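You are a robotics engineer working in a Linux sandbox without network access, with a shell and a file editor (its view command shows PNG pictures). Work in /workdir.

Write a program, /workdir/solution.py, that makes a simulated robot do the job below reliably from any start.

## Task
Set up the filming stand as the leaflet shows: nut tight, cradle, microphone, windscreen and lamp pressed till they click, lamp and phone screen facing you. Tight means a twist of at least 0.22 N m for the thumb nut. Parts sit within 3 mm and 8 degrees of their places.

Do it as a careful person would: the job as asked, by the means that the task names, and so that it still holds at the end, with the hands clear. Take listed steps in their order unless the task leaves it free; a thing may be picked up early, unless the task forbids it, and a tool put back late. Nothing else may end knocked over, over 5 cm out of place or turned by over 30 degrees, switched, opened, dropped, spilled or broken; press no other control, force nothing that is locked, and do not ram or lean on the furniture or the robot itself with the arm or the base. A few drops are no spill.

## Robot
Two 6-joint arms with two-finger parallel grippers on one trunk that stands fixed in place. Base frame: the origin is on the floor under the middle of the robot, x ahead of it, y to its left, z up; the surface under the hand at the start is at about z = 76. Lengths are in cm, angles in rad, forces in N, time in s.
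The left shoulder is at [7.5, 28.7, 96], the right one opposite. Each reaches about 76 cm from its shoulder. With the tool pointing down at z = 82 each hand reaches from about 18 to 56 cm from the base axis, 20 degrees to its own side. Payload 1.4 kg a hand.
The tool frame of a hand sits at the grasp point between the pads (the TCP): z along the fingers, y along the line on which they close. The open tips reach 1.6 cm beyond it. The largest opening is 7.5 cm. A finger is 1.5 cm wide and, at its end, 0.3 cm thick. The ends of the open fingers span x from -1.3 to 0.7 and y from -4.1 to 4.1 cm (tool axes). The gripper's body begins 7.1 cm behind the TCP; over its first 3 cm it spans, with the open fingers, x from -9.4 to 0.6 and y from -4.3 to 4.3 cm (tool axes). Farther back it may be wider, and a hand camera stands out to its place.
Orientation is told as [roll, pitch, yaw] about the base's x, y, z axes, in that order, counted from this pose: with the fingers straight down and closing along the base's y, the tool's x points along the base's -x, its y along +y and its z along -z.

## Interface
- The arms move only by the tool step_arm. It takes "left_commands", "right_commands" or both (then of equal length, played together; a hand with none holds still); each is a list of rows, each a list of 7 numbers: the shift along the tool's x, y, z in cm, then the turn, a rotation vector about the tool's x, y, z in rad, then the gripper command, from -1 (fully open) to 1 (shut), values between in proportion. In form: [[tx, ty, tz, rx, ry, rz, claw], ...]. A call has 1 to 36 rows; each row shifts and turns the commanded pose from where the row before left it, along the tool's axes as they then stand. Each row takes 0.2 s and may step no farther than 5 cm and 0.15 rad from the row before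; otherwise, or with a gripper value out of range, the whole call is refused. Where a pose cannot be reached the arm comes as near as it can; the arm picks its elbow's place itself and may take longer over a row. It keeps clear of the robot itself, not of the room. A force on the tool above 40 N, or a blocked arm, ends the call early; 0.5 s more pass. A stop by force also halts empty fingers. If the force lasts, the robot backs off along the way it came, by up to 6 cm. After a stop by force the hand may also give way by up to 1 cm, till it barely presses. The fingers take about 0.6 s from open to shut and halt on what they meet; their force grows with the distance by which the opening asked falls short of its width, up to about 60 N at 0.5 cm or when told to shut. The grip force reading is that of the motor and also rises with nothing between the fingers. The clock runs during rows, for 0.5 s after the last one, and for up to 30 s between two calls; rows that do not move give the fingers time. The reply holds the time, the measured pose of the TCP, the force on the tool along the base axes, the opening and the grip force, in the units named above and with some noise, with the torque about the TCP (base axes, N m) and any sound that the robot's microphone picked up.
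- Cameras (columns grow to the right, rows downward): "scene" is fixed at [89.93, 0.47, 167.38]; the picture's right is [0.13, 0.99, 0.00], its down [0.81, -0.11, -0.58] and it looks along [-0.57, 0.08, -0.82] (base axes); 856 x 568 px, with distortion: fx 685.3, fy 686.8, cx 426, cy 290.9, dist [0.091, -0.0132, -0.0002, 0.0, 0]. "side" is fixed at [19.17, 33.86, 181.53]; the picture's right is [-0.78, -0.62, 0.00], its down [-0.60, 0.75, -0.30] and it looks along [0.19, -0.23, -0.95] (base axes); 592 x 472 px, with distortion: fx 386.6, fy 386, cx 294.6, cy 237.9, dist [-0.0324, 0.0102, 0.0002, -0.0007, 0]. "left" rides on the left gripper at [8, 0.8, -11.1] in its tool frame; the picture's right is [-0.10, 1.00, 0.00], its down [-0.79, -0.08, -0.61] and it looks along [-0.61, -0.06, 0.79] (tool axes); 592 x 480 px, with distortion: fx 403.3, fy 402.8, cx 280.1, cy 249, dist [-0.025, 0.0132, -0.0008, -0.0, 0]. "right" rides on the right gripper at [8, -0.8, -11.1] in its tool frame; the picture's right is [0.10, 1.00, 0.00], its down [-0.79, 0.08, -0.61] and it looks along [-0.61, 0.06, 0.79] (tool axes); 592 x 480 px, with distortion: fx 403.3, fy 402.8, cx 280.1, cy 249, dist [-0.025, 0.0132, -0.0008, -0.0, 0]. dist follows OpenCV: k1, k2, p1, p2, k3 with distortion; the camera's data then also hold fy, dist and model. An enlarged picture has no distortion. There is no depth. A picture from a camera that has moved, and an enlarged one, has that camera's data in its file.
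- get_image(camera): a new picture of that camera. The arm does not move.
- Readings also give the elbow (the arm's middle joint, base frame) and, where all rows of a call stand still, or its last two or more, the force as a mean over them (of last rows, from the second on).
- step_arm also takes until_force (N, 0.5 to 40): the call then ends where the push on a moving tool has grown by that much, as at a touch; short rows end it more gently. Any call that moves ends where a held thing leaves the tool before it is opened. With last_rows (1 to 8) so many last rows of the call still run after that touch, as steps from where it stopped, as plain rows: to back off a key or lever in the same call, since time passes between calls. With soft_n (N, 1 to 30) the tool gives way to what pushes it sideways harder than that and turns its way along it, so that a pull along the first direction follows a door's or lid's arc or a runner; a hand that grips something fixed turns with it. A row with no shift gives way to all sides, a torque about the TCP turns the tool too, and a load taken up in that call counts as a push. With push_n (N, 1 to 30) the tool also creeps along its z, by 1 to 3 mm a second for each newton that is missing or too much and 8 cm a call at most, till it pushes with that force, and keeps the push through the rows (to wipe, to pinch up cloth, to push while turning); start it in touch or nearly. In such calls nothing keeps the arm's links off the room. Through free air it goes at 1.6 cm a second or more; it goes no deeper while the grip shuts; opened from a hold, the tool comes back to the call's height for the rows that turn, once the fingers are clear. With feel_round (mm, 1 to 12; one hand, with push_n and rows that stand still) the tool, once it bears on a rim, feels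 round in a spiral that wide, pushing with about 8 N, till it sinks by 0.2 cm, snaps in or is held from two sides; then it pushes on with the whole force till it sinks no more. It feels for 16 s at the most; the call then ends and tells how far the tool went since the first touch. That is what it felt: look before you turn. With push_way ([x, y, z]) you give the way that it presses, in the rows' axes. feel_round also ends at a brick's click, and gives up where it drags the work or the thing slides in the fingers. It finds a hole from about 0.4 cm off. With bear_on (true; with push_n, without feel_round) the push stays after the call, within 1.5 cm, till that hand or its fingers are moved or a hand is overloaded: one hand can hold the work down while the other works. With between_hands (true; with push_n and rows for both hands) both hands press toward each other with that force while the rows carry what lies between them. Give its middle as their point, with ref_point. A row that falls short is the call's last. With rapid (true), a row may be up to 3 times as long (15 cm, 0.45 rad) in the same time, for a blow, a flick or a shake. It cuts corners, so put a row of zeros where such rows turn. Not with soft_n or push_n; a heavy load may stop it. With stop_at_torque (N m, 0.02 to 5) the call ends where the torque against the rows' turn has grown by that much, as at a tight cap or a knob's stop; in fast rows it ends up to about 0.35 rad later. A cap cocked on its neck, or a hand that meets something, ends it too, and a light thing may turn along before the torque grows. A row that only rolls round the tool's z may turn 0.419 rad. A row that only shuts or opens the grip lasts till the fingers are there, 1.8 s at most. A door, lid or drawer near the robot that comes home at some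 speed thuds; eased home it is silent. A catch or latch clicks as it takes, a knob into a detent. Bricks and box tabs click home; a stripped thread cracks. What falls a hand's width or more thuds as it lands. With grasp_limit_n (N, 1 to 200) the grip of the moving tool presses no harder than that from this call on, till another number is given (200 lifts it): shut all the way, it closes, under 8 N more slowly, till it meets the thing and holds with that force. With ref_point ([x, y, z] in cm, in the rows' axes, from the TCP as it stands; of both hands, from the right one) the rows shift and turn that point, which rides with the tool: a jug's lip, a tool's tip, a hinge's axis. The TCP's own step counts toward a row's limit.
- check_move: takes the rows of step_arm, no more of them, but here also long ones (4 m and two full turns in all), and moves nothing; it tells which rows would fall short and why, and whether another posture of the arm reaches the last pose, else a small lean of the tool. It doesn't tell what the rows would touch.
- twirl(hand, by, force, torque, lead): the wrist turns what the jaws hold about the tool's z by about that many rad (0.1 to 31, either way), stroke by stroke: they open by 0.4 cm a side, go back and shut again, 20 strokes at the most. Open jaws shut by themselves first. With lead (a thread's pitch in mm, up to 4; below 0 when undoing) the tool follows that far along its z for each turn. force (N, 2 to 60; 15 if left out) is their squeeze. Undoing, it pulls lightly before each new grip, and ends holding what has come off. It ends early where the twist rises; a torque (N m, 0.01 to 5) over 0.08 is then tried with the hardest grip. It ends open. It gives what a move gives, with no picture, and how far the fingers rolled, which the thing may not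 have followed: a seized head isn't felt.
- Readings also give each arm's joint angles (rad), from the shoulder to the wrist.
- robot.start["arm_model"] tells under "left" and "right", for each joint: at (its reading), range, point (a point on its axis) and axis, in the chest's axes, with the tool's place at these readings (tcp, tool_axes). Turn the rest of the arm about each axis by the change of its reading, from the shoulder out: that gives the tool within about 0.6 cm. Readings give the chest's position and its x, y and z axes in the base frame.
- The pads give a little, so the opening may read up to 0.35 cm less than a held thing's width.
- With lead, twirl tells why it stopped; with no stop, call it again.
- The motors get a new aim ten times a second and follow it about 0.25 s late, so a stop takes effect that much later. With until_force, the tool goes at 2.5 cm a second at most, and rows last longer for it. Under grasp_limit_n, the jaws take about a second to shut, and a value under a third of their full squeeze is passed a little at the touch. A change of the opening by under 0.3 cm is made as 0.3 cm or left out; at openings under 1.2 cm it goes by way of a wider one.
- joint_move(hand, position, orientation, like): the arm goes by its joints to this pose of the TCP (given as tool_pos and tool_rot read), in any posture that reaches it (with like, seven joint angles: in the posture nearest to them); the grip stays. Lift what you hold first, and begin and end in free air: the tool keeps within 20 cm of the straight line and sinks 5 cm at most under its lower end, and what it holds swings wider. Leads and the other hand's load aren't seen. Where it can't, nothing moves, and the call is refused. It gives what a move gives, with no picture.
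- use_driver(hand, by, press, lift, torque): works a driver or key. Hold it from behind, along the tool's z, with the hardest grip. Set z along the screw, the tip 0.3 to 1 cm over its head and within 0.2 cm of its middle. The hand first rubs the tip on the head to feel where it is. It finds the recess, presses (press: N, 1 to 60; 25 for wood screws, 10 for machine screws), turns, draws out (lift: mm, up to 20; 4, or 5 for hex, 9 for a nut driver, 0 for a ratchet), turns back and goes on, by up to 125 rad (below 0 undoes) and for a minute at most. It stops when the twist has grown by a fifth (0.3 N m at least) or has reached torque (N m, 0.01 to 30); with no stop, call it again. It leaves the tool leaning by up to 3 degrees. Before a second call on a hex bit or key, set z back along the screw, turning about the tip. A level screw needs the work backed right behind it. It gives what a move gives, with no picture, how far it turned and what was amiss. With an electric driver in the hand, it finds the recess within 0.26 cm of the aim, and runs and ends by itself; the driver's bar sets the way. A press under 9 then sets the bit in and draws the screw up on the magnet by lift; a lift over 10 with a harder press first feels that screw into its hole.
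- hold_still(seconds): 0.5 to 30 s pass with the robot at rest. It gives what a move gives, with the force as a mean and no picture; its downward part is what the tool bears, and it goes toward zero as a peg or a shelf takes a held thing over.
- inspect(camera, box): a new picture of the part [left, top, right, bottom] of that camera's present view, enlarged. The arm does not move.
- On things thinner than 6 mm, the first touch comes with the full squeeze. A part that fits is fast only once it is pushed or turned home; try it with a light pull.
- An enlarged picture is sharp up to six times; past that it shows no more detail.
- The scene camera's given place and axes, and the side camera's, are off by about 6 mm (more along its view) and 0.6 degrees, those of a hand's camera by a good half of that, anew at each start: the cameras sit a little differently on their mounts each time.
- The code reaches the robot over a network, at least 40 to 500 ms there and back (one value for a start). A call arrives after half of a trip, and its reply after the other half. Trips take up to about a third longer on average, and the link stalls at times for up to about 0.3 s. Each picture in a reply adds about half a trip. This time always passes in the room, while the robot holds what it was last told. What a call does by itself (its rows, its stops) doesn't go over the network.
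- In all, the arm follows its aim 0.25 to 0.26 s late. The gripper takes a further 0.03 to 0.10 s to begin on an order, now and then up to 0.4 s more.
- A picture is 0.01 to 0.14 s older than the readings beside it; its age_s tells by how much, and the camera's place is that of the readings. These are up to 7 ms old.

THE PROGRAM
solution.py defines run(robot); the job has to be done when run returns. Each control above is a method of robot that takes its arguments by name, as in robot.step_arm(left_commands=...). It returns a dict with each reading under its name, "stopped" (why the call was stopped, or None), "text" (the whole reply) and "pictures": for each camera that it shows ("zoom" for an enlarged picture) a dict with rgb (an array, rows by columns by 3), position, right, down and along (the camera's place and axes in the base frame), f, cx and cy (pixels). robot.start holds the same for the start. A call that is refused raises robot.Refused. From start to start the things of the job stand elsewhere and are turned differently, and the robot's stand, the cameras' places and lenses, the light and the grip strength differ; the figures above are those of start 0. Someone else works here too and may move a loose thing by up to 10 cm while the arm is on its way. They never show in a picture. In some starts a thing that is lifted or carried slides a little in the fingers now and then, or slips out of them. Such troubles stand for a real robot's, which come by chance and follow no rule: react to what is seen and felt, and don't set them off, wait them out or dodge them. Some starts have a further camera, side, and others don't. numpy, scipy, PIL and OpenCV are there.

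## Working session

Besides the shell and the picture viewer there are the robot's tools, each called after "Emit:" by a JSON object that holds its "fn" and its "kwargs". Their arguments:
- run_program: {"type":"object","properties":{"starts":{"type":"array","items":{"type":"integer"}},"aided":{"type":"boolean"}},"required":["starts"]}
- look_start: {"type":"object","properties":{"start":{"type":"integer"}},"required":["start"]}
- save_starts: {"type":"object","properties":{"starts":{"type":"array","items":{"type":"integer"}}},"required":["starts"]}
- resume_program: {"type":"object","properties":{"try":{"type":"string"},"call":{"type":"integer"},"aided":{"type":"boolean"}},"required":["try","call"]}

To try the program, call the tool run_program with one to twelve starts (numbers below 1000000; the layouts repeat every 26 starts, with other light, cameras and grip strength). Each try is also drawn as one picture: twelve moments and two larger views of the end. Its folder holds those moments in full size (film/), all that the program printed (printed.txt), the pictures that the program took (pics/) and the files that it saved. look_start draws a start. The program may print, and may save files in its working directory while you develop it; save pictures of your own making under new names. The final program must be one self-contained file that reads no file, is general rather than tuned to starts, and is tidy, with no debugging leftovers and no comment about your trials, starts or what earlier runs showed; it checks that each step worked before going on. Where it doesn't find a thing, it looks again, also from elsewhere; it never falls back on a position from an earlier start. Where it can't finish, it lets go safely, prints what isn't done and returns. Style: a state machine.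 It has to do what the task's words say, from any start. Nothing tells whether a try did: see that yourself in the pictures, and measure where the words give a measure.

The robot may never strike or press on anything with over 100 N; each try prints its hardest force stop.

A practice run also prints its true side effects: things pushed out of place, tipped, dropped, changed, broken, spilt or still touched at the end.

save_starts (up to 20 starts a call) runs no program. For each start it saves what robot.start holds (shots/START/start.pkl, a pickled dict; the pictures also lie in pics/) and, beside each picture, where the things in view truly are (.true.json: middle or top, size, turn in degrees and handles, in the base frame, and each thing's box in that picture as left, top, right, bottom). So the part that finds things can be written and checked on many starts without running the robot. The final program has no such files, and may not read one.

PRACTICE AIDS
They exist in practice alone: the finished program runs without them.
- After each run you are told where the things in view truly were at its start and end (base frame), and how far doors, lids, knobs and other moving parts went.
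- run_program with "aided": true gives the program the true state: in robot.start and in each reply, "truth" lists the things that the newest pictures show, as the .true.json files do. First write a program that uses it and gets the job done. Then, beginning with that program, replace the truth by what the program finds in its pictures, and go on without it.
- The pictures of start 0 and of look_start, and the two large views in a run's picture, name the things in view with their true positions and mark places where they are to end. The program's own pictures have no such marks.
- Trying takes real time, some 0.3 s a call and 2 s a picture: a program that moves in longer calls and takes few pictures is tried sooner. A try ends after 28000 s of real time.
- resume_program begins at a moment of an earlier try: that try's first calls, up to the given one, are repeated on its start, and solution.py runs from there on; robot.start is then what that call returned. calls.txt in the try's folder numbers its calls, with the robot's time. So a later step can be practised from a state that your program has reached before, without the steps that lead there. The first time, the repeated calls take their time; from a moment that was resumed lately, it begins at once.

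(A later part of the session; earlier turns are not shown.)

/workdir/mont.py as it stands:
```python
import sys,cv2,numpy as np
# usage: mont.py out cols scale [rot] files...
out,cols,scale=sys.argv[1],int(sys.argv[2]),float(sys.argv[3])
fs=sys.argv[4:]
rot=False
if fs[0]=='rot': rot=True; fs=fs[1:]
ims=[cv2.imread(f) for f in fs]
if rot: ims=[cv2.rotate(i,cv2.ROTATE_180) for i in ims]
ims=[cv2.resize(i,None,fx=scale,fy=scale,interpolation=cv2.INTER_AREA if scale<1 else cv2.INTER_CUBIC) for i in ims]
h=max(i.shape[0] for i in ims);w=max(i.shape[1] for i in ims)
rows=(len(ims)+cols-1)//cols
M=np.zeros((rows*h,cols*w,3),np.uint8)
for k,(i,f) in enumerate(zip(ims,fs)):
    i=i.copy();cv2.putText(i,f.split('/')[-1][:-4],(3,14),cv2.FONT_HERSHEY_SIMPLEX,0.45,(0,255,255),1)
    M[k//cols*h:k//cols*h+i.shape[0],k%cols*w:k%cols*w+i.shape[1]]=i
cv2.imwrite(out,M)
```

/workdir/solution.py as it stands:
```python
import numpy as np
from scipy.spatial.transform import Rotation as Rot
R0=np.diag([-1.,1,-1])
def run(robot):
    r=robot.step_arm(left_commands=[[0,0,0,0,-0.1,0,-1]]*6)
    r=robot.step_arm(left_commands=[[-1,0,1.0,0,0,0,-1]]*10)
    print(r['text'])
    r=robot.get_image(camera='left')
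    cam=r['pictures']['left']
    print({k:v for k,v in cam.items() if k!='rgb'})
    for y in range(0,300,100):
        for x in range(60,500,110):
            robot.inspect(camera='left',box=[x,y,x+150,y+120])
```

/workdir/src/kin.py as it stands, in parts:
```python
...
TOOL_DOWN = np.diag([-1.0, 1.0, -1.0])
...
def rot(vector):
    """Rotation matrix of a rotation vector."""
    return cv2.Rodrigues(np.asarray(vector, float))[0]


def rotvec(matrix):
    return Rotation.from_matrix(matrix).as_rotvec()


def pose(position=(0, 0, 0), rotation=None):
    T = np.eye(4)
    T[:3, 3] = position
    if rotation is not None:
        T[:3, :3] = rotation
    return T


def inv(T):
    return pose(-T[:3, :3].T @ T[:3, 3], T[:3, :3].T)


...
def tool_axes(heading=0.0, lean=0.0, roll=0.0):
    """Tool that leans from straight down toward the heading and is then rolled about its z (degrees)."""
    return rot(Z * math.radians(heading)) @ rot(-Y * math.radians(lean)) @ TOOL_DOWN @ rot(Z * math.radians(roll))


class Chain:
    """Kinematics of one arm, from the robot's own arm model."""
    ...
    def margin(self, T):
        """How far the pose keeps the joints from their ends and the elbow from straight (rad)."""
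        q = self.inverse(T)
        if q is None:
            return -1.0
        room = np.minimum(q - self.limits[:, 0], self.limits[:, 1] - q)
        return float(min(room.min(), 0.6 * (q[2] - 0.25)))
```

```bash
cd /workdir; cat > src/dev.py <<'E'
import pickle, os
class Dev:
    """Minimal harness for exploration."""
    def __init__(s, robot):
        s.robot=robot; s.r=robot.start; s.log=[]
        m=robot.start.get('arm_model') or pickle.load(open('/workdir/shots/1/start.pkl','rb'))['arm_model']
        s.chain={h:Chain(m[h],np.array(robot.start['chest position'])) for h in ('left','right')}
        s.cmd={h:s.T(h) for h in s.chain}; s.claw={h:-1 for h in s.chain}
        s.cam={'left':np.array([8,.8,-11.1]),'right':np.array([8,-.8,-11.1])}
    def T(s,h):
        return pose(s.r[h+'_tool_pos'],Rotation.from_euler('xyz',s.r[h+'_tool_rot']).as_matrix()@TOOL_DOWN)
    def q(s,h): return np.array(s.r[h+'_joint angles'])[Chain.USED]
    def play(s,h,poses,**kw):
        for i in range(0,len(poses),36):
            rows=[]
            for T in poses[i:i+36]:
                d=inv(s.cmd[h])@T; rows.append([*map(float,d[:3,3]),*map(float,rotvec(d[:3,:3])),s.claw[h]]); s.cmd[h]=T
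            s.r=s.robot.step_arm(**{h+'_commands':rows},**kw)
            if s.r['stopped']:
                print('STOP',s.r['stopped']); s.cmd[h]=s.T(h); break
        return s.r
    def line(s,h,T,step=2.0,hold=0,**kw):
        A=s.cmd[h]; w=rotvec(T[:3,:3]@A[:3,:3].T); d=T[:3,3]-A[:3,3]
        n=max(1,int(np.ceil(max(np.linalg.norm(d)/step,np.linalg.norm(w)/0.12))))
        return s.play(h,[pose(A[:3,3]+d*k/n,rot(w*k/n)@A[:3,:3]) for k in range(1,n+1)]+[T]*hold,**kw)
    def grip(s,h,width,n=1,**kw):
        s.claw[h]=float(np.clip(1-2*width/7.5,-1,1)); return s.play(h,[s.cmd[h]]*n,**kw)
    def lookpose(s,h,P,heading,lean,dist,roll=0,off=18.6):
        R=tool_axes(heading,lean,roll); a=np.radians(off)
        ray=np.array([-np.sin(a),0,np.cos(a)])
        return pose(np.array(P)-R@(s.cam[h]+dist*ray),R)
    def snap(s,cam,tag,box=None):
        r=s.robot.inspect(camera=cam,box=[int(b) for b in box]) if box is not None else s.robot.get_image(camera=cam)
        p=r['pictures']['zoom' if box is not None else cam]
        s.log.append(dict(tag=tag,cam=cam,box=box,pic=p,read={k:v for k,v in s.r.items() if k not in('pictures','truth','arm_model')},truth=r.get('truth'),cmd=dict(s.cmd)))
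        cv2.imwrite(f'{len(s.log)-1:02d}_{tag}.png',p['rgb'][:,:,::-1])
        return r
    def pix(s,p,P):
        d=np.array(P)-p['position']; z=d@p['along']
        return np.array([p['cx']+p['f']*(d@p['right'])/z,p['cy']+p['f']*(d@p['down'])/z]),z
    def zoom(s,cam,p,P,radius,tag):
        (u,v),z=s.pix(p,P); H,W=p['rgb'].shape[:2]; hh=max(H/12,radius*p['f']/z); hw=hh*W/H
        u=np.clip(u,hw,W-hw); v=np.clip(v,hh,H-hh)
        return s.snap(cam,tag,[u-hw,v-hh,u+hw,v+hh])
    def save(s): pickle.dump(s.log,open('log.pkl','wb'))
    def say(s,h,tag=''):
        d=s.T(h)[:3,3]-s.cmd[h][:3,3]; w=np.degrees(rotvec(s.T(h)[:3,:3]@s.cmd[h][:3,:3].T))
        print(tag,'t',s.r['clock'],'pos',s.r[h+'_tool_pos'],'off',d.round(2),w.round(1),'F',s.r[h+'_wrist_force'],'M',s.r[h+'_ft_torque'],'w',s.r[h+'_grip_width'],s.r['stopped'] or '')
E
cat > exp.py <<'E'
def run(robot):
    D=Dev(robot)
    views={'right':[('cradle',(30.4,-26.4,77.7),0,0,19,5.5),('cradle',(30.4,-26.4,77.7),60,20,20,5.5),('cradle',(30.4,-26.4,77.7),-70,25,20,5.5),
      ('remote',(38.5,-27.2,77.5),0,-15,22,4),('remote',(38.5,-27.2,77.5),0,25,20,4),('nut',(44.1,-19.3,77.6),0,-10,24,3.5),('nut',(44.1,-19.3,77.6),40,30,20,3.5),
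      ('phone',(49.5,-27,84),50,40,26,11),('phone',(49.5,-27,84),-40,40,28,11),('ring',(44,5,78.5),50,0,24,5)],
     'left':[('bar',(30,4,78.9),0,-15,20,4),('bar',(30,13,78.9),0,-15,20,4),('bar',(30,-7,78.9),-30,-10,20,4),('bar',(30,13,78.9),-20,25,20,5),('wind',(31,31.3,79),0,0,22,4),('wind',(31,31.3,79),-40,35,22,4),
      ('mic',(45,27.9,77.9),-10,20,24,5),('lamp',(49,35,87),0,45,32,12),('lamp',(49,35,82),30,40,28,6),('post',(49.5,5,84),-60,45,22,6),('post',(49.5,5,84),-30,10,22,5),('post',(49.5,5,84),0,55,22,6)]}
    for h in ('right','left'):
        home=D.T(h)
        for tag,P,hd,ln,dist,rad in views[h]:
            T=D.lookpose(h,P,hd,ln,dist)
            m=D.chain[h].margin(T)
            if m<0.02: print('skip',tag,m,T[:3,3].round(1)); continue
            up=D.cmd[h].copy(); up[2,3]=max(up[2,3],T[2,3],93); D.line(h,up)
            up2=T.copy(); up2[2,3]=up[2,3]; D.line(h,up2); D.line(h,T,hold=2); D.say(h,tag)
            p=D.snap(h,tag)['pictures'][h]
            D.zoom(h,p,P,rad+0.7,tag+'z')
        up=D.cmd[h].copy(); up[2,3]=max(up[2,3],97); D.line(h,up)
        D.line(h,pose([28,-30 if h=='right' else 10,99],TOOL_DOWN))
    D.save()
E
cat src/kin.py src/dev.py exp.py > solution.py
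```

```text
(no output)
```

Emit:
{"fn": "run_program", "kwargs": {"starts": [1], "aided": true}}

```text
start 1: the program ran to its end; ended at 101 s after 94 calls; force stops 0; side effects: none; picture: runs/006_start1/film.png
truly, at the start (base frame, cm): shutter remote middle [38.5, -27.2, 77.5], turned -168.0 degrees; cross bar middle [30.0, 4.0, 78.4], turned -90.0 degrees; pink phone middle [49.5, -27.0, 84.2], turned 0.0 degrees; thumb nut middle [44.1, -19.3, 77.6], turned 135.0 degrees; phone cradle middle [30.4, -26.4, 77.7], turned -86.0 degrees; microphone middle [45.0, 27.9, 77.9], turned 15.0 degrees; foam windscreen middle [31.0, 31.3, 78.9], turned -55.0 degrees; small ring lamp middle [49.0, 35.0, 87.6], turned -90.0 degrees; filming stand work board middle [42.0, 5.0, 78.0], turned -90.0 degrees; filming stand foot middle [47.0, 5.0, 82.6], turned -90.0 degrees
truly, at the end (base frame, cm): shutter remote middle [38.5, -27.2, 77.5], turned -168.0 degrees; cross bar middle [30.0, 4.0, 78.4], turned -90.0 degrees; pink phone middle [49.5, -27.0, 84.2], turned 0.0 degrees; thumb nut middle [44.1, -19.3, 77.6], turned 135.0 degrees; phone cradle middle [30.4, -26.4, 77.7], turned -86.0 degrees; microphone middle [45.0, 27.9, 77.9], turned 13.0 degrees; foam windscreen middle [31.0, 31.3, 78.9], turned -55.0 degrees; small ring lamp middle [49.0, 35.0, 87.6], turned -90.0 degrees; filming stand work board middle [42.0, 5.0, 78.0], turned -90.0 degrees; filming stand foot middle [47.0, 5.0, 82.6], turned -90.0 degrees
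cradle t 4.3 pos [32.48, -25.38, 84.94] off [0.14 0.22 0.33] [ 0.2 -0.8  0.1] F [-0.7, 0.5, 1.1] M [0.03, -0.01, -0.02] w 7.51 
cradle t 10.4 pos [29.29, -27.04, 85.95] off [ 0.16 -0.03  0.31] [-0.2 -0.4 -0.1] F [-0.9, 1.2, 0.8] M [-0.04, 0.01, 0.02] w 7.51 
cradle t 18.0 pos [30.75, -24.23, 85.82] off [0.23 0.16 0.32] [ 0.5 -0.5  0. ] F [0.6, 0.2, 1.8] M [0.03, 0.01, 0.0] w 7.51 
remote t 24.3 pos [41.56, -26.3, 87.06] off [-0.41  0.1   0.4 ] [-1.9 -3.6 -4.6] F [0.0, 0.8, 0.6] M [-0.03, 0.03, 0.01] w 7.51 
remote t 29.3 pos [36.43, -25.8, 85.36] off [-0.22  0.6   0.06] [-1.3 -3.1 -4.6] F [-0.1, -0.6, 0.2] M [-0.04, 0.0, -0.04] w 7.51 
skip nut -0.10514029131868363 [ 46.5 -18.5  89. ]
nut t 34.4 pos [41.9, -20.31, 85.47] off [ 0.25 -0.    0.26] [-1.7 -3.3 -4.7] F [0.9, 0.6, 1.0] M [0.0, 0.01, -0.04] w 7.51 
phone t 39.2 pos [41.61, -33.11, 94.19] off [-1.54  0.22  0.  ] [-1.9 -2.6 -4.6] F [-0.7, 0.4, -1.6] M [0.0, 0.0, -0.03] w 7.51 
phone t 44.7 pos [41.3, -19.41, 94.79] off [-0.57  0.14 -0.44] [-1.5 -2.7 -4.3] F [-1.0, -2.2, -0.5] M [0.03, 0.01, 0.01] w 7.51 
skip ring -1.0 [43.6  5.8 90.1]
bar t 52.1 pos [31.78, 3.73, 86.6] off [-1.82  0.53  0.53] [ -0.5 -10.8  -0.2] F [-0.1, -0.3, 0.8] M [0.04, 0.02, 0.02] w 7.51 
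bar t 57.0 pos [31.78, 12.57, 86.53] off [-1.82  0.37  0.46] [ -0.8 -10.6  -0.2] F [0.9, -0.7, 1.4] M [0.02, 0.01, 0.02] w 7.51 
skip bar -1.0 [32.2 -9.2 86.4]
bar t 62.2 pos [26.18, 13.5, 86.02] off [-1.81  0.62 -0.68] [ -0.8 -10.4   0.1] F [-1.0, -1.3, 1.0] M [0.02, 0.0, 0.01] w 7.51 
wind t 68.0 pos [29.83, 31.3, 88.7] off [-2.15  0.8  -0.05] [  0.2 -10.6  -0.1] F [0.0, -0.1, 1.5] M [0.03, 0.04, 0.04] w 7.51 
wind t 73.1 pos [24.95, 34.65, 86.53] off [-1.87  0.89 -1.02] [ -0.1 -10.4   0.2] F [-1.4, 0.5, 0.4] M [0.02, 0.0, -0.02] w 7.51 
mic t 78.2 pos [38.89, 28.47, 90.63] off [-2.37  0.72  1.67] [ -0.4 -10.5  -0.1] F [1.2, 0.7, 0.4] M [-0.03, 0.03, -0.04] w 7.51 
lamp t 82.9 pos [29.7, 34.96, 98.77] off [-4.14  0.76 -0.27] [-0.4 -9.5  0.4] F [0.4, -0.1, 1.2] M [-0.03, 0.03, 0.01] w 7.51 
lamp t 87.0 pos [37.03, 29.66, 94.68] off [-3.16  0.67  1.45] [ -0.4 -10.5  -0.1] F [-0.1, 0.3, 1.4] M [0.0, 0.01, 0.01] w 7.51 
post t 92.6 pos [42.82, 10.82, 94.28] off [-2.89  0.85  2.69] [ -0.4 -10.6   1. ] F [0.3, 0.5, 0.8] M [-0.03, 0.05, 0.02] w 7.51 
skip post -1.0 [48.5  4.7 93.8]
post t 97.3 pos [39.24, 4.8, 92.36] off [-2.84  0.6   1.96] [ -0.7 -10.3  -0.3] F [0.2, -0.6, 1.5] M [0.02, 0.01, 0.0] w 7.51
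```

```bash
cd /workdir; ls runs/006_start1/; cd runs/006_start1; python3 ../../mont.py ../../v/a.png 3 1 rot 01_* 03_* 05_* 07_* 09_* 11_*;  python3 ../../mont.py ../../v/b.png 3 1 rot 13_* 15_* 17_* 19_* 21_* 23_*; python3 ../../mont.py ../../v/c.png 3 1 rot 25_* 27_* 29_* 31_* 33_* 35_*
```

```text
00_cradle.png
01_cradlez.png
02_cradle.png
03_cradlez.png
04_cradle.png
05_cradlez.png
06_remote.png
07_remotez.png
08_remote.png
09_remotez.png
10_nut.png
11_nutz.png
12_phone.png
13_phonez.png
14_phone.png
15_phonez.png
16_bar.png
17_barz.png
18_bar.png
19_barz.png
20_bar.png
21_barz.png
22_wind.png
23_windz.png
24_wind.png
25_windz.png
26_mic.png
27_micz.png
28_lamp.png
29_lampz.png
30_lamp.png
31_lampz.png
32_post.png
33_postz.png
34_post.png
35_postz.png
calls.txt
film
film.png
log.pkl
pics
printed.txt
solution.py
```

View /workdir/v/a.png

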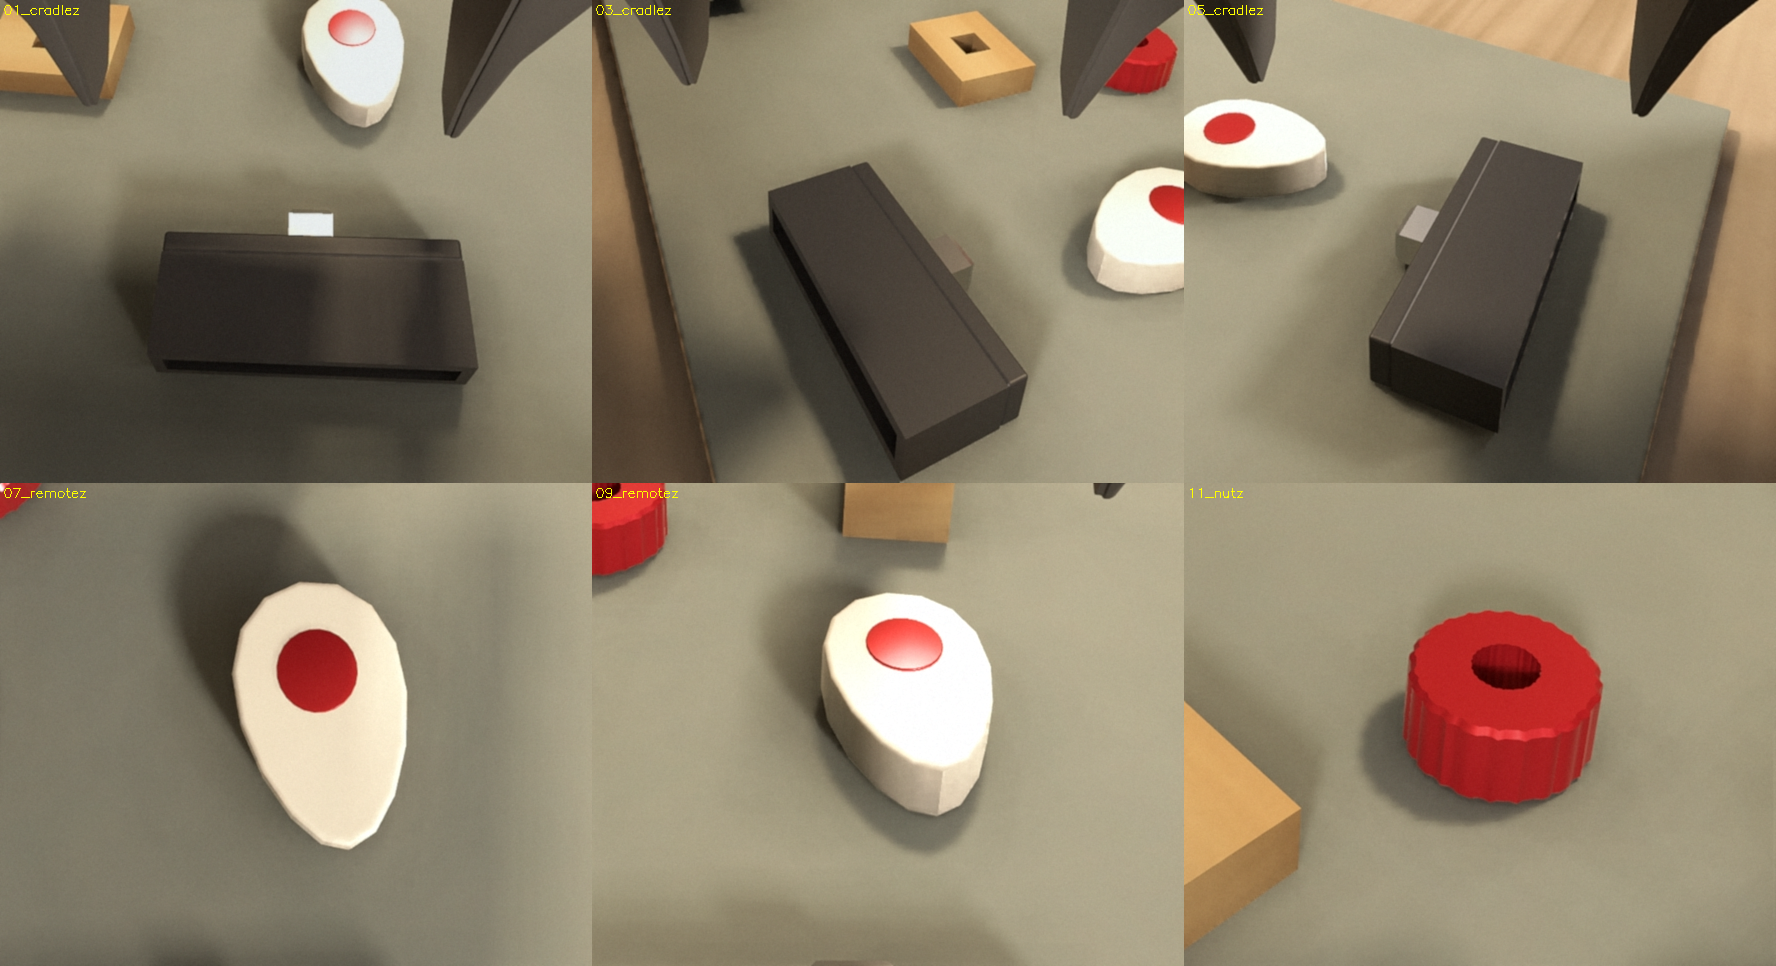

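View /workdir/v/b.png

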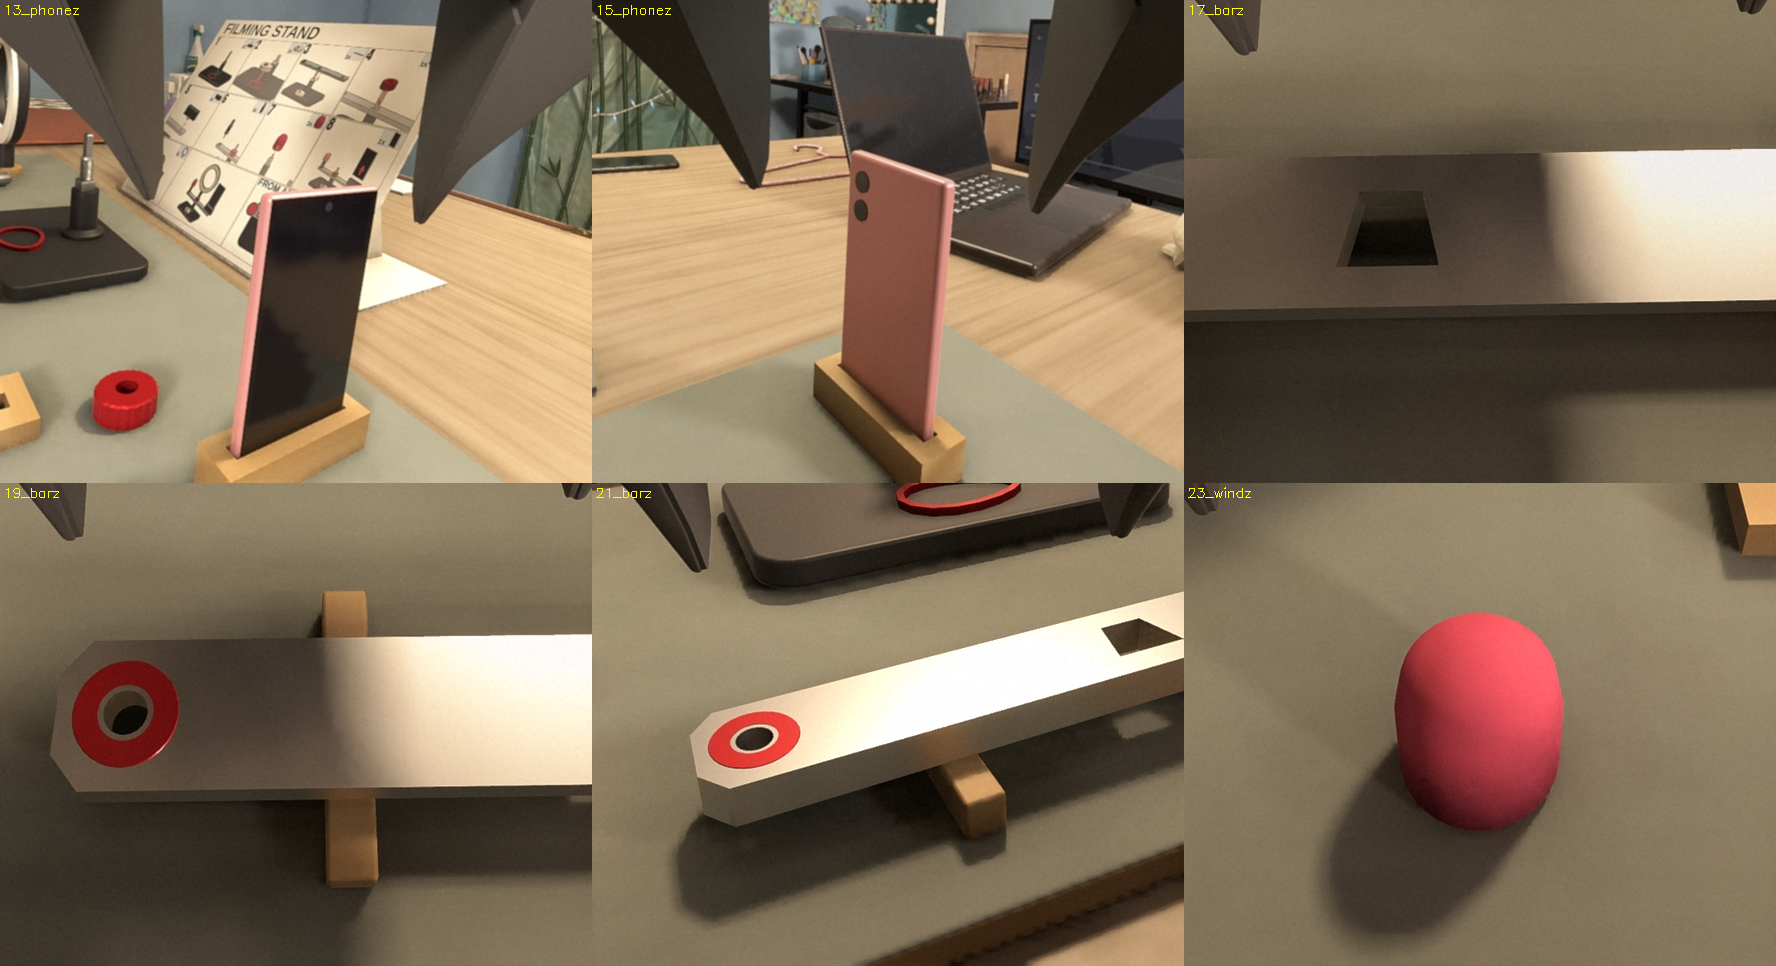

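View /workdir/v/c.png

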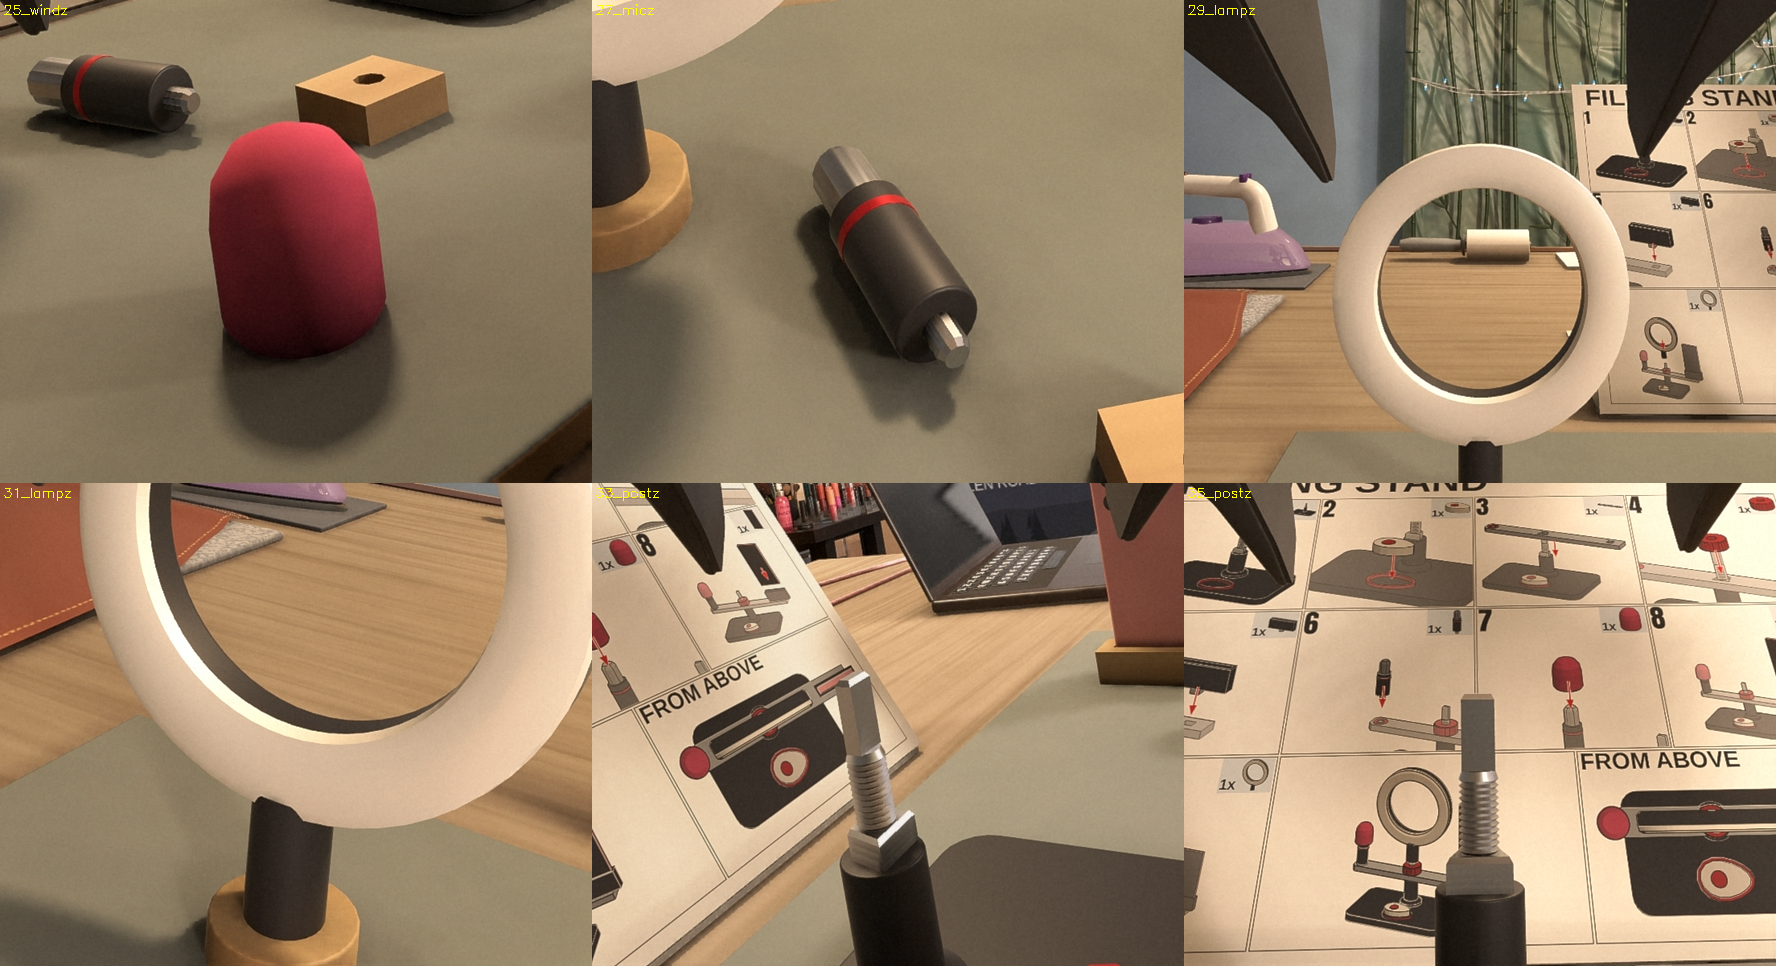

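```bash
cd /workdir; cat > exp.py <<'E'
def run(robot):
    D=Dev(robot); h='right'
    D.grip(h,0)
    D.line(h,pose([40,-10,97],tool_axes(10,50)))
    D.line(h,pose([44,-6,95],tool_axes(10,60)),hold=2)
    D.grip(h,7.5)
    p=D.snap(h,'leaf')['pictures'][h]
    D.snap(h,'leafz',[230,230,400,370])
    D.snap(h,'leafz',[230,150,400,290])
    D.grip(h,0)
    D.line(h,pose([40,-8,88],tool_axes(30,10)))
    D.line(h,pose([47,-7.5,84],tool_axes(30,10)))
    D.line(h,pose([47,-7.5,79.2],tool_axes(30,10)),hold=2); D.say(h)
    for k in range(8):
        T=D.cmd[h].copy(); T[1,3]+=0.8
        D.line(h,T,step=0.3,hold=2); D.say(h)
        if abs(D.r[h+'_wrist_force'][1])>25: break
    r=D.snap(h,'push'); print([t for t in r['truth'] if 'foot' in t['name']])
    T=D.cmd[h].copy(); T[1,3]-=5; D.line(h,T); T=T.copy(); T[2,3]+=10; D.line(h,T)
    D.save()
E
cat src/kin.py src/dev.py exp.py > solution.py
```

```text
(no output)
```

Emit:
{"fn": "run_program", "kwargs": {"starts": [1], "aided": true}}

```text
start 1: the program ran to its end; ended at 26 s after 22 calls; force stops 0; side effects: none; picture: runs/007_start1/film.png
truly, at the start (base frame, cm): shutter remote middle [38.5, -27.2, 77.5], turned -168.0 degrees; cross bar middle [30.0, 4.0, 78.4], turned -90.0 degrees; pink phone middle [49.5, -27.0, 84.2], turned 0.0 degrees; thumb nut middle [44.1, -19.3, 77.6], turned 135.0 degrees; phone cradle middle [30.4, -26.4, 77.7], turned -86.0 degrees; microphone middle [45.0, 27.9, 77.9], turned 15.0 degrees; foam windscreen middle [31.0, 31.3, 78.9], turned -55.0 degrees; small ring lamp middle [49.0, 35.0, 87.6], turned -90.0 degrees; filming stand work board middle [42.0, 5.0, 78.0], turned -90.0 degrees; filming stand foot middle [47.0, 5.0, 82.6],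 turned -90.0 degrees
truly, at the end (base frame, cm): shutter remote middle [38.5, -27.2, 77.5], turned -168.0 degrees; cross bar middle [30.0, 4.0, 78.4], turned -90.0 degrees; pink phone middle [49.5, -27.0, 84.2], turned 0.0 degrees; thumb nut middle [44.1, -19.3, 77.6], turned 135.0 degrees; phone cradle middle [30.4, -26.4, 77.7], turned -86.0 degrees; microphone middle [45.0, 27.9, 77.9], turned 15.0 degrees; foam windscreen middle [31.0, 31.3, 78.9], turned -55.0 degrees; small ring lamp middle [49.0, 35.0, 87.6], turned -90.0 degrees; filming stand work board middle [42.0, 5.0, 78.0], turned -90.0 degrees; filming stand foot middle [47.0, 5.0, 82.6], turned -90.0 degrees; leaflet middle [72.0, 5.0, 89.3], turned -90.0 degrees
 t 11.0 pos [51.57, -10.06, 94.16] off [ 4.57 -2.56 14.96] [ 14.3 -40.1 -19.4] F [-2.2, -0.8, -0.1] M [0.01, 0.03, -0.04] w 0.0 
 t 12.5 pos [52.25, -9.42, 94.7] off [ 5.25 -2.72 15.5 ] [ 15.  -40.7 -19.2] F [-1.6, -1.0, -0.2] M [0.02, -0.02, 0.03] w 0.0 
 t 14.1 pos [52.38, -8.61, 94.96] off [ 5.38 -2.71 15.76] [ 15.1 -40.7 -19. ] F [-2.1, -1.1, 0.1] M [0.02, 0.01, 0.04] w 0.0 
 t 15.6 pos [52.56, -7.9, 95.28] off [ 5.56 -2.8  16.08] [ 15.  -40.8 -19.1] F [-1.3, -1.0, -1.1] M [-0.01, -0.02, 0.04] w 0.0 
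 t 17.2 pos [52.74, -7.24, 95.57] off [ 5.74 -2.94 16.37] [ 15.  -40.8 -19. ] F [-2.5, -1.7, -0.4] M [0.01, -0.01, 0.05] w 0.0 
 t 18.8 pos [52.85, -6.49, 95.85] off [ 5.85 -2.99 16.65] [ 15.  -40.8 -19.1] F [-1.5, -0.5, -1.0] M [0.02, -0.04, 0.05] w 0.0 
 t 20.3 pos [53.05, -5.68, 96.18] off [ 6.05 -2.98 16.98] [ 15.1 -40.7 -19. ] F [-1.7, -2.2, -0.5] M [0.05, -0.03, 0.03] w 0.0 
 t 21.9 pos [53.22, -5.0, 96.42] off [ 6.22 -3.1  17.22] [ 15.  -40.7 -19. ] F [-1.6, -1.9, -0.7] M [0.03, -0.02, 0.08] w 0.0 
 t 23.4 pos [53.32, -4.35, 96.71] off [ 6.32 -3.25 17.51] [ 15.1 -40.7 -19. ] F [-2.4, -2.0, -1.1] M [0.02, -0.01, 0.03] w 0.0 
[{'name': 'filming stand foot', 'centre': [47.0, 5.0, 82.6], 'size': [19.0, 12.0, 11.4], 'yaw': -90.0, 'tilt': 0, 'foot_top_z': [76.9, 88.3]}]
```

```bash
cd /workdir; python3 - <<'E'
s=open('src/dev.py').read()
s=s.replace("""            if s.r['stopped']:""","""            for l in s.r['text'].split('\\n'):
                if l.split(':')[0] not in s.r or l.startswith('stopped') or 'sound' in l:
                    if 'joints allow' not in l: print('   >>',l)
            if s.r['stopped']:""")
open('src/dev.py','w').write(s)
s=open('exp.py').read()
s=s.replace("    D.grip(h,0)\n    D.line(h,pose([40,-10,97]","    D.line('left',pose([24,28,99],TOOL_DOWN))\n    D.grip(h,0)\n    D.line(h,pose([40,-10,97]")
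open('exp.py','w').write(s)
E
cat src/kin.py src/dev.py exp.py > solution.py
```

```text
(no output)
```

Emit:
{"fn": "run_program", "kwargs": {"starts": [1], "aided": true}}

```text
start 1: the program ran to its end; ended at 31 s after 23 calls; force stops 0; side effects: none; picture: runs/008_start1/film.png
truly, at the start (base frame, cm): shutter remote middle [38.5, -27.2, 77.5], turned -168.0 degrees; cross bar middle [30.0, 4.0, 78.4], turned -90.0 degrees; pink phone middle [49.5, -27.0, 84.2], turned 0.0 degrees; thumb nut middle [44.1, -19.3, 77.6], turned 135.0 degrees; phone cradle middle [30.4, -26.4, 77.7], turned -86.0 degrees; microphone middle [45.0, 27.9, 77.9], turned 15.0 degrees; foam windscreen middle [31.0, 31.3, 78.9], turned -55.0 degrees; small ring lamp middle [49.0, 35.0, 87.6], turned -90.0 degrees; filming stand work board middle [42.0, 5.0, 78.0], turned -90.0 degrees; filming stand foot middle [47.0, 5.0, 82.6], turned -90.0 degrees
truly, at the end (base frame, cm): shutter remote middle [38.5, -27.2, 77.5], turned -168.0 degrees; cross bar middle [30.0, 4.0, 78.4], turned -90.0 degrees; pink phone middle [49.5, -27.0, 84.2], turned 0.0 degrees; thumb nut middle [44.1, -19.3, 77.6], turned 135.0 degrees; phone cradle middle [30.4, -26.4, 77.7], turned -86.0 degrees; microphone middle [45.1, 27.4, 78.0], turned -75.0 degrees; foam windscreen middle [31.0, 31.3, 78.9], turned -55.0 degrees; small ring lamp middle [49.0, 35.0, 87.6], turned -90.0 degrees; filming stand foot middle [47.0, 5.0, 82.6], turned -90.0 degrees; filming stand work board middle [42.0, 5.0, 78.0], turned -90.0 degrees; leaflet middle [72.0, 5.0, 89.3], turned -90.0 degrees
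 t 15.9 pos [47.23, -7.33, 79.97] off [0.23 0.17 0.77] [ 0.1 -0.8 -0. ] F [0.3, -0.4, 2.0] M [0.0, 0.0, -0.07] w 0.0 
 t 17.6 pos [47.14, -6.93, 79.53] off [ 0.14 -0.23  0.33] [ 0.  -0.4  0.2] F [-2.7, -1.0, 0.4] M [-0.04, -0.04, 0.0] w 0.0 
 t 19.2 pos [47.1, -6.12, 79.5] off [ 0.1  -0.22  0.3 ] [ 0.1 -0.4  0.2] F [-2.8, -1.7, -0.5] M [-0.01, -0.02, 0.03] w 0.0 
 t 20.8 pos [47.14, -5.32, 79.63] off [ 0.14 -0.22  0.43] [ 0.2 -0.4  0.1] F [-2.3, -2.1, -0.3] M [0.02, 0.0, 0.02] w 0.0 
 t 22.3 pos [47.01, -4.7, 79.54] off [ 0.01 -0.4   0.34] [-0.   0.   0.1] F [-3.0, -2.2, 0.4] M [0.03, -0.02, 0.05] w 0.0 
 t 23.9 pos [46.99, -4.56, 79.61] off [-0.01 -1.06  0.41] [-1.2  0.2 -0.3] F [-3.3, -4.1, 0.3] M [-0.01, -0.02, 0.01] w 0.0 
 t 25.5 pos [46.99, -4.48, 79.59] off [-0.01 -1.78  0.39] [-2.6  0.6 -0.5] F [-3.3, -5.8, -0.5] M [-0.04, -0.04, -0.03] w 0.0 
 t 27.0 pos [47.0, -4.42, 79.61] off [ 0.   -2.52  0.41] [-3.6  0.8 -0.6] F [-3.5, -6.5, 1.5] M [0.01, -0.01, -0.01] w 0.0 
 t 28.6 pos [46.96, -4.32, 79.66] off [-0.04 -3.22  0.46] [-5.1  1.  -0.9] F [-2.2, -7.0, -0.3] M [0.0, -0.01, 0.0] w 0.0 
[{'name': 'filming stand foot', 'centre': [47.0, 5.0, 82.6], 'size': [19.0, 12.0, 11.4], 'yaw': -90.0, 'tilt': 0, 'foot_top_z': [76.9, 88.3]}]
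```

```bash
cd /workdir; python3 mont.py v/a.png 3 1 rot runs/008_start1/0[012]_*; cat > exp.py <<'E'
def run(robot):
    D=Dev(robot); h='right'
    D.line('left',pose([24,28,99],TOOL_DOWN))
    R=tool_axes(35,45)
    D.line(h,pose([42,-3,92],R))
    D.line(h,pose([44.5,1.5,87],R))
    D.line(h,pose([49.5,5,82.5],R),hold=2); D.say(h)
    D.snap(h,'pre')
    D.grip(h,0,3); D.say(h)
    r=D.snap(h,'g')
    for k in range(8):
        T=D.cmd[h].copy(); T[2,3]+=1.0
        D.line(h,T,step=0.5,hold=2); D.say(h)
        if abs(D.r[h+'_wrist_force'][2])>22: break
    r=D.snap(h,'lift'); print([t for t in r['truth'] if 'foot' in t['name']])
    D.line(h,pose([49.5,5,82.5],R),hold=2); D.say(h)
    for k in range(8):
        T=D.cmd[h].copy(); T[:3,3]-=R[:,2]*[1,1,0]*1.4
        D.line(h,T,step=0.5,hold=2); D.say(h)
        if np.linalg.norm(D.r[h+'_wrist_force'])>26: break
    r=D.snap(h,'pull'); print([t for t in r['truth'] if 'foot' in t['name']])
    D.line(h,D.T(h),hold=2); D.grip(h,7.5,3)
    D.line(h,pose([42,-3,92],R))
    D.save()
E
cat src/kin.py src/dev.py exp.py > solution.py
```

```text
(no output)
```

View /workdir/v/a.png

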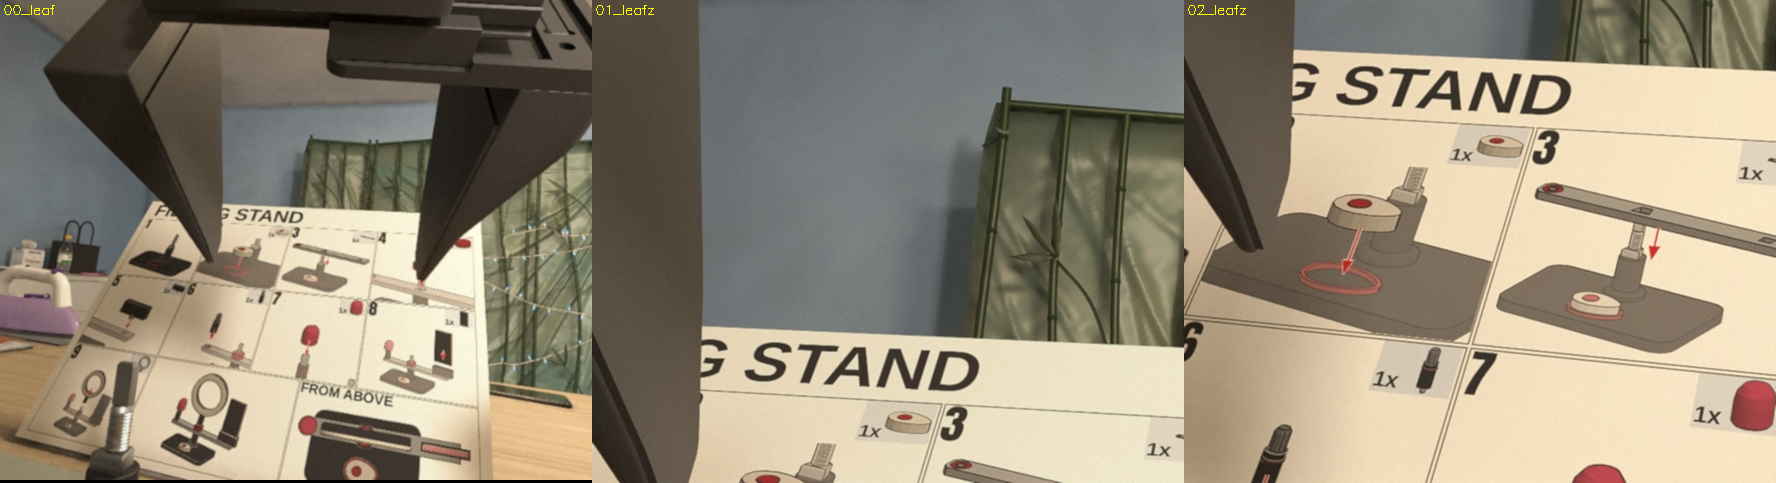

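Emit:
{"fn": "run_program", "kwargs": {"starts": [1], "aided": true}}

```text
start 1: the program ran to its end; ended at 40 s after 29 calls; force stops 0; side effects: none; picture: runs/009_start1/film.png
truly, at the start (base frame, cm): shutter remote middle [38.5, -27.2, 77.5], turned -168.0 degrees; cross bar middle [30.0, 4.0, 78.4], turned -90.0 degrees; pink phone middle [49.5, -27.0, 84.2], turned 0.0 degrees; thumb nut middle [44.1, -19.3, 77.6], turned 135.0 degrees; phone cradle middle [30.4, -26.4, 77.7], turned -86.0 degrees; microphone middle [45.0, 27.9, 77.9], turned 15.0 degrees; foam windscreen middle [31.0, 31.3, 78.9], turned -55.0 degrees; small ring lamp middle [49.0, 35.0, 87.6], turned -90.0 degrees; filming stand work board middle [42.0, 5.0, 78.0], turned -90.0 degrees; filming stand foot middle [47.0, 5.0, 82.6], turned -90.0 degrees
truly, at the end (base frame, cm): shutter remote middle [38.4, -27.3, 77.5], turned -168.0 degrees; cross bar middle [29.9, 4.0, 78.4], turned -90.0 degrees; pink phone middle [49.4, -27.1, 84.2], turned 0.0 degrees; thumb nut middle [44.0, -19.4, 77.6], turned 135.0 degrees; phone cradle middle [30.3, -26.4, 77.7], turned -86.0 degrees; microphone middle [45.0, 27.4, 78.0], turned -75.0 degrees; foam windscreen middle [30.9, 31.2, 78.9], turned -55.0 degrees; small ring lamp middle [48.9, 34.9, 87.6], turned -90.0 degrees; filming stand foot middle [43.6, 1.9, 82.6], turned -101.0 degrees; filming stand work board middle [41.9, 4.9, 78.0], turned -90.0 degrees; leaflet middle [72.0, 5.0, 89.3], turned -90.0 degrees
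2] w 7.51 
 t 10.9 pos [49.22, 4.83, 82.77] off [-0.28 -0.17  0.27] [-0.1 -0.  -0.3] F [-3.2, -1.0, 0.2] M [-0.14, -0.04, -0.16] w 2.58 
 t 12.4 pos [49.23, 4.83, 82.86] off [-0.27 -0.17 -0.64] [-0.1  0.  -0.2] F [1.2, -0.6, -4.9] M [0.01, 0.06, -0.03] w 2.58 
 t 13.7 pos [49.16, 4.75, 82.92] off [-0.34 -0.25 -1.58] [-0.3  0.5 -0.4] F [4.2, 2.3, -7.5] M [0.08, 0.01, -0.08] w 2.58 
 t 15.1 pos [49.0, 4.63, 83.0] off [-0.5  -0.37 -2.5 ] [-0.8  1.4 -0.6] F [3.5, 2.9, -8.8] M [0.04, 0.03, -0.13] w 2.58 
 t 16.4 pos [48.85, 4.46, 83.1] off [-0.65 -0.54 -3.4 ] [-1.4  2.2 -0.5] F [4.1, 3.1, -10.2] M [0.05, 0.02, -0.15] w 2.58 
 t 17.8 pos [48.7, 4.32, 83.19] off [-0.8  -0.68 -4.31] [-2.1  2.9 -0.7] F [4.0, 3.9, -11.8] M [0.05, -0.03, -0.18] w 2.58 
 t 19.2 pos [48.41, 4.03, 83.26] off [-1.09 -0.97 -5.24] [-3.1  4.1 -0.7] F [4.8, 3.8, -12.4] M [0.03, -0.03, -0.17] w 2.58 
 t 20.5 pos [48.21, 3.8, 83.43] off [-1.29 -1.2  -6.07] [-4.1  5.  -0.5] F [4.4, 3.3, -12.8] M [-0.02, -0.07, -0.18] w 2.55 
 t 21.9 pos [47.67, 3.3, 83.62] off [-1.83 -1.7  -6.88] [-5.6  6.4 -0.4] F [3.7, 3.4, -14.3] M [-0.13, -0.07, -0.14] w 2.55 
[{'name': 'filming stand foot', 'centre': [45.4, 3.6, 82.8], 'size': [19.0, 12.0, 11.4], 'yaw': -95.0, 'tilt': 2, 'foot_top_z': [76.9, 88.7]}]
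 t 23.8 pos [47.81, 3.44, 82.88] off [-1.69 -1.56  0.38] [-3.7  4.6  0.2] F [-8.0, -7.4, 12.1] M [0.21, 0.1, 0.05] w 2.55 
 t 25.1 pos [47.76, 3.43, 82.87] off [-0.93 -1.    0.37] [-2.3  2.7  0.4] F [-3.8, -4.0, 8.3] M [0.05, 0.2, 0.13] w 2.55 
 t 26.5 pos [47.74, 3.39, 82.82] off [-0.14 -0.47  0.32] [-0.9  1.1  0.5] F [-0.7, -1.3, 4.6] M [0.06, 0.09, 0.12] w 2.55 
 t 27.8 pos [47.7, 3.37, 82.81] off [0.63 0.07 0.31] [ 0.4 -0.6  0.4] F [1.7, 0.3, 2.1] M [-0.01, 0.11, 0.17] w 2.55 
 t 29.2 pos [47.64, 3.36, 82.8] off [1.38 0.63 0.3 ] [ 1.8 -2.4  0.4] F [6.6, 3.2, -1.5] M [0.13, 0.12, 0.24] w 2.55 
 t 30.6 pos [47.41, 3.14, 82.82] off [1.96 0.98 0.32] [ 2.8 -3.4 -0. ] F [9.2, 5.1, -5.9] M [0.04, -0.01, 0.08] w 2.55 
 t 31.9 pos [46.85, 2.58, 82.84] off [2.22 0.99 0.34] [ 3.3 -3.7 -0.9] F [10.0, 7.8, -8.6] M [0.18, -0.22, -0.14] w 2.55 
 t 33.3 pos [46.04, 1.9, 82.8] off [2.22 0.87 0.3 ] [ 3.3 -3.7 -1.9] F [10.4, 6.5, -8.6] M [0.13, -0.02, -0.22] w 2.55 
 t 34.6 pos [45.35, 1.36, 82.8] off [2.34 0.9  0.3 ] [ 3.4 -3.8 -2.2] F [9.8, 6.8, -6.7] M [0.14, -0.07, -0.23] w 2.55 
[{'name': 'filming stand foot', 'centre': [43.6, 1.9, 82.6], 'size': [19.0, 12.0, 11.4], 'yaw': -101.0, 'tilt': 0, 'foot_top_z': [76.9, 88.3]}]
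```

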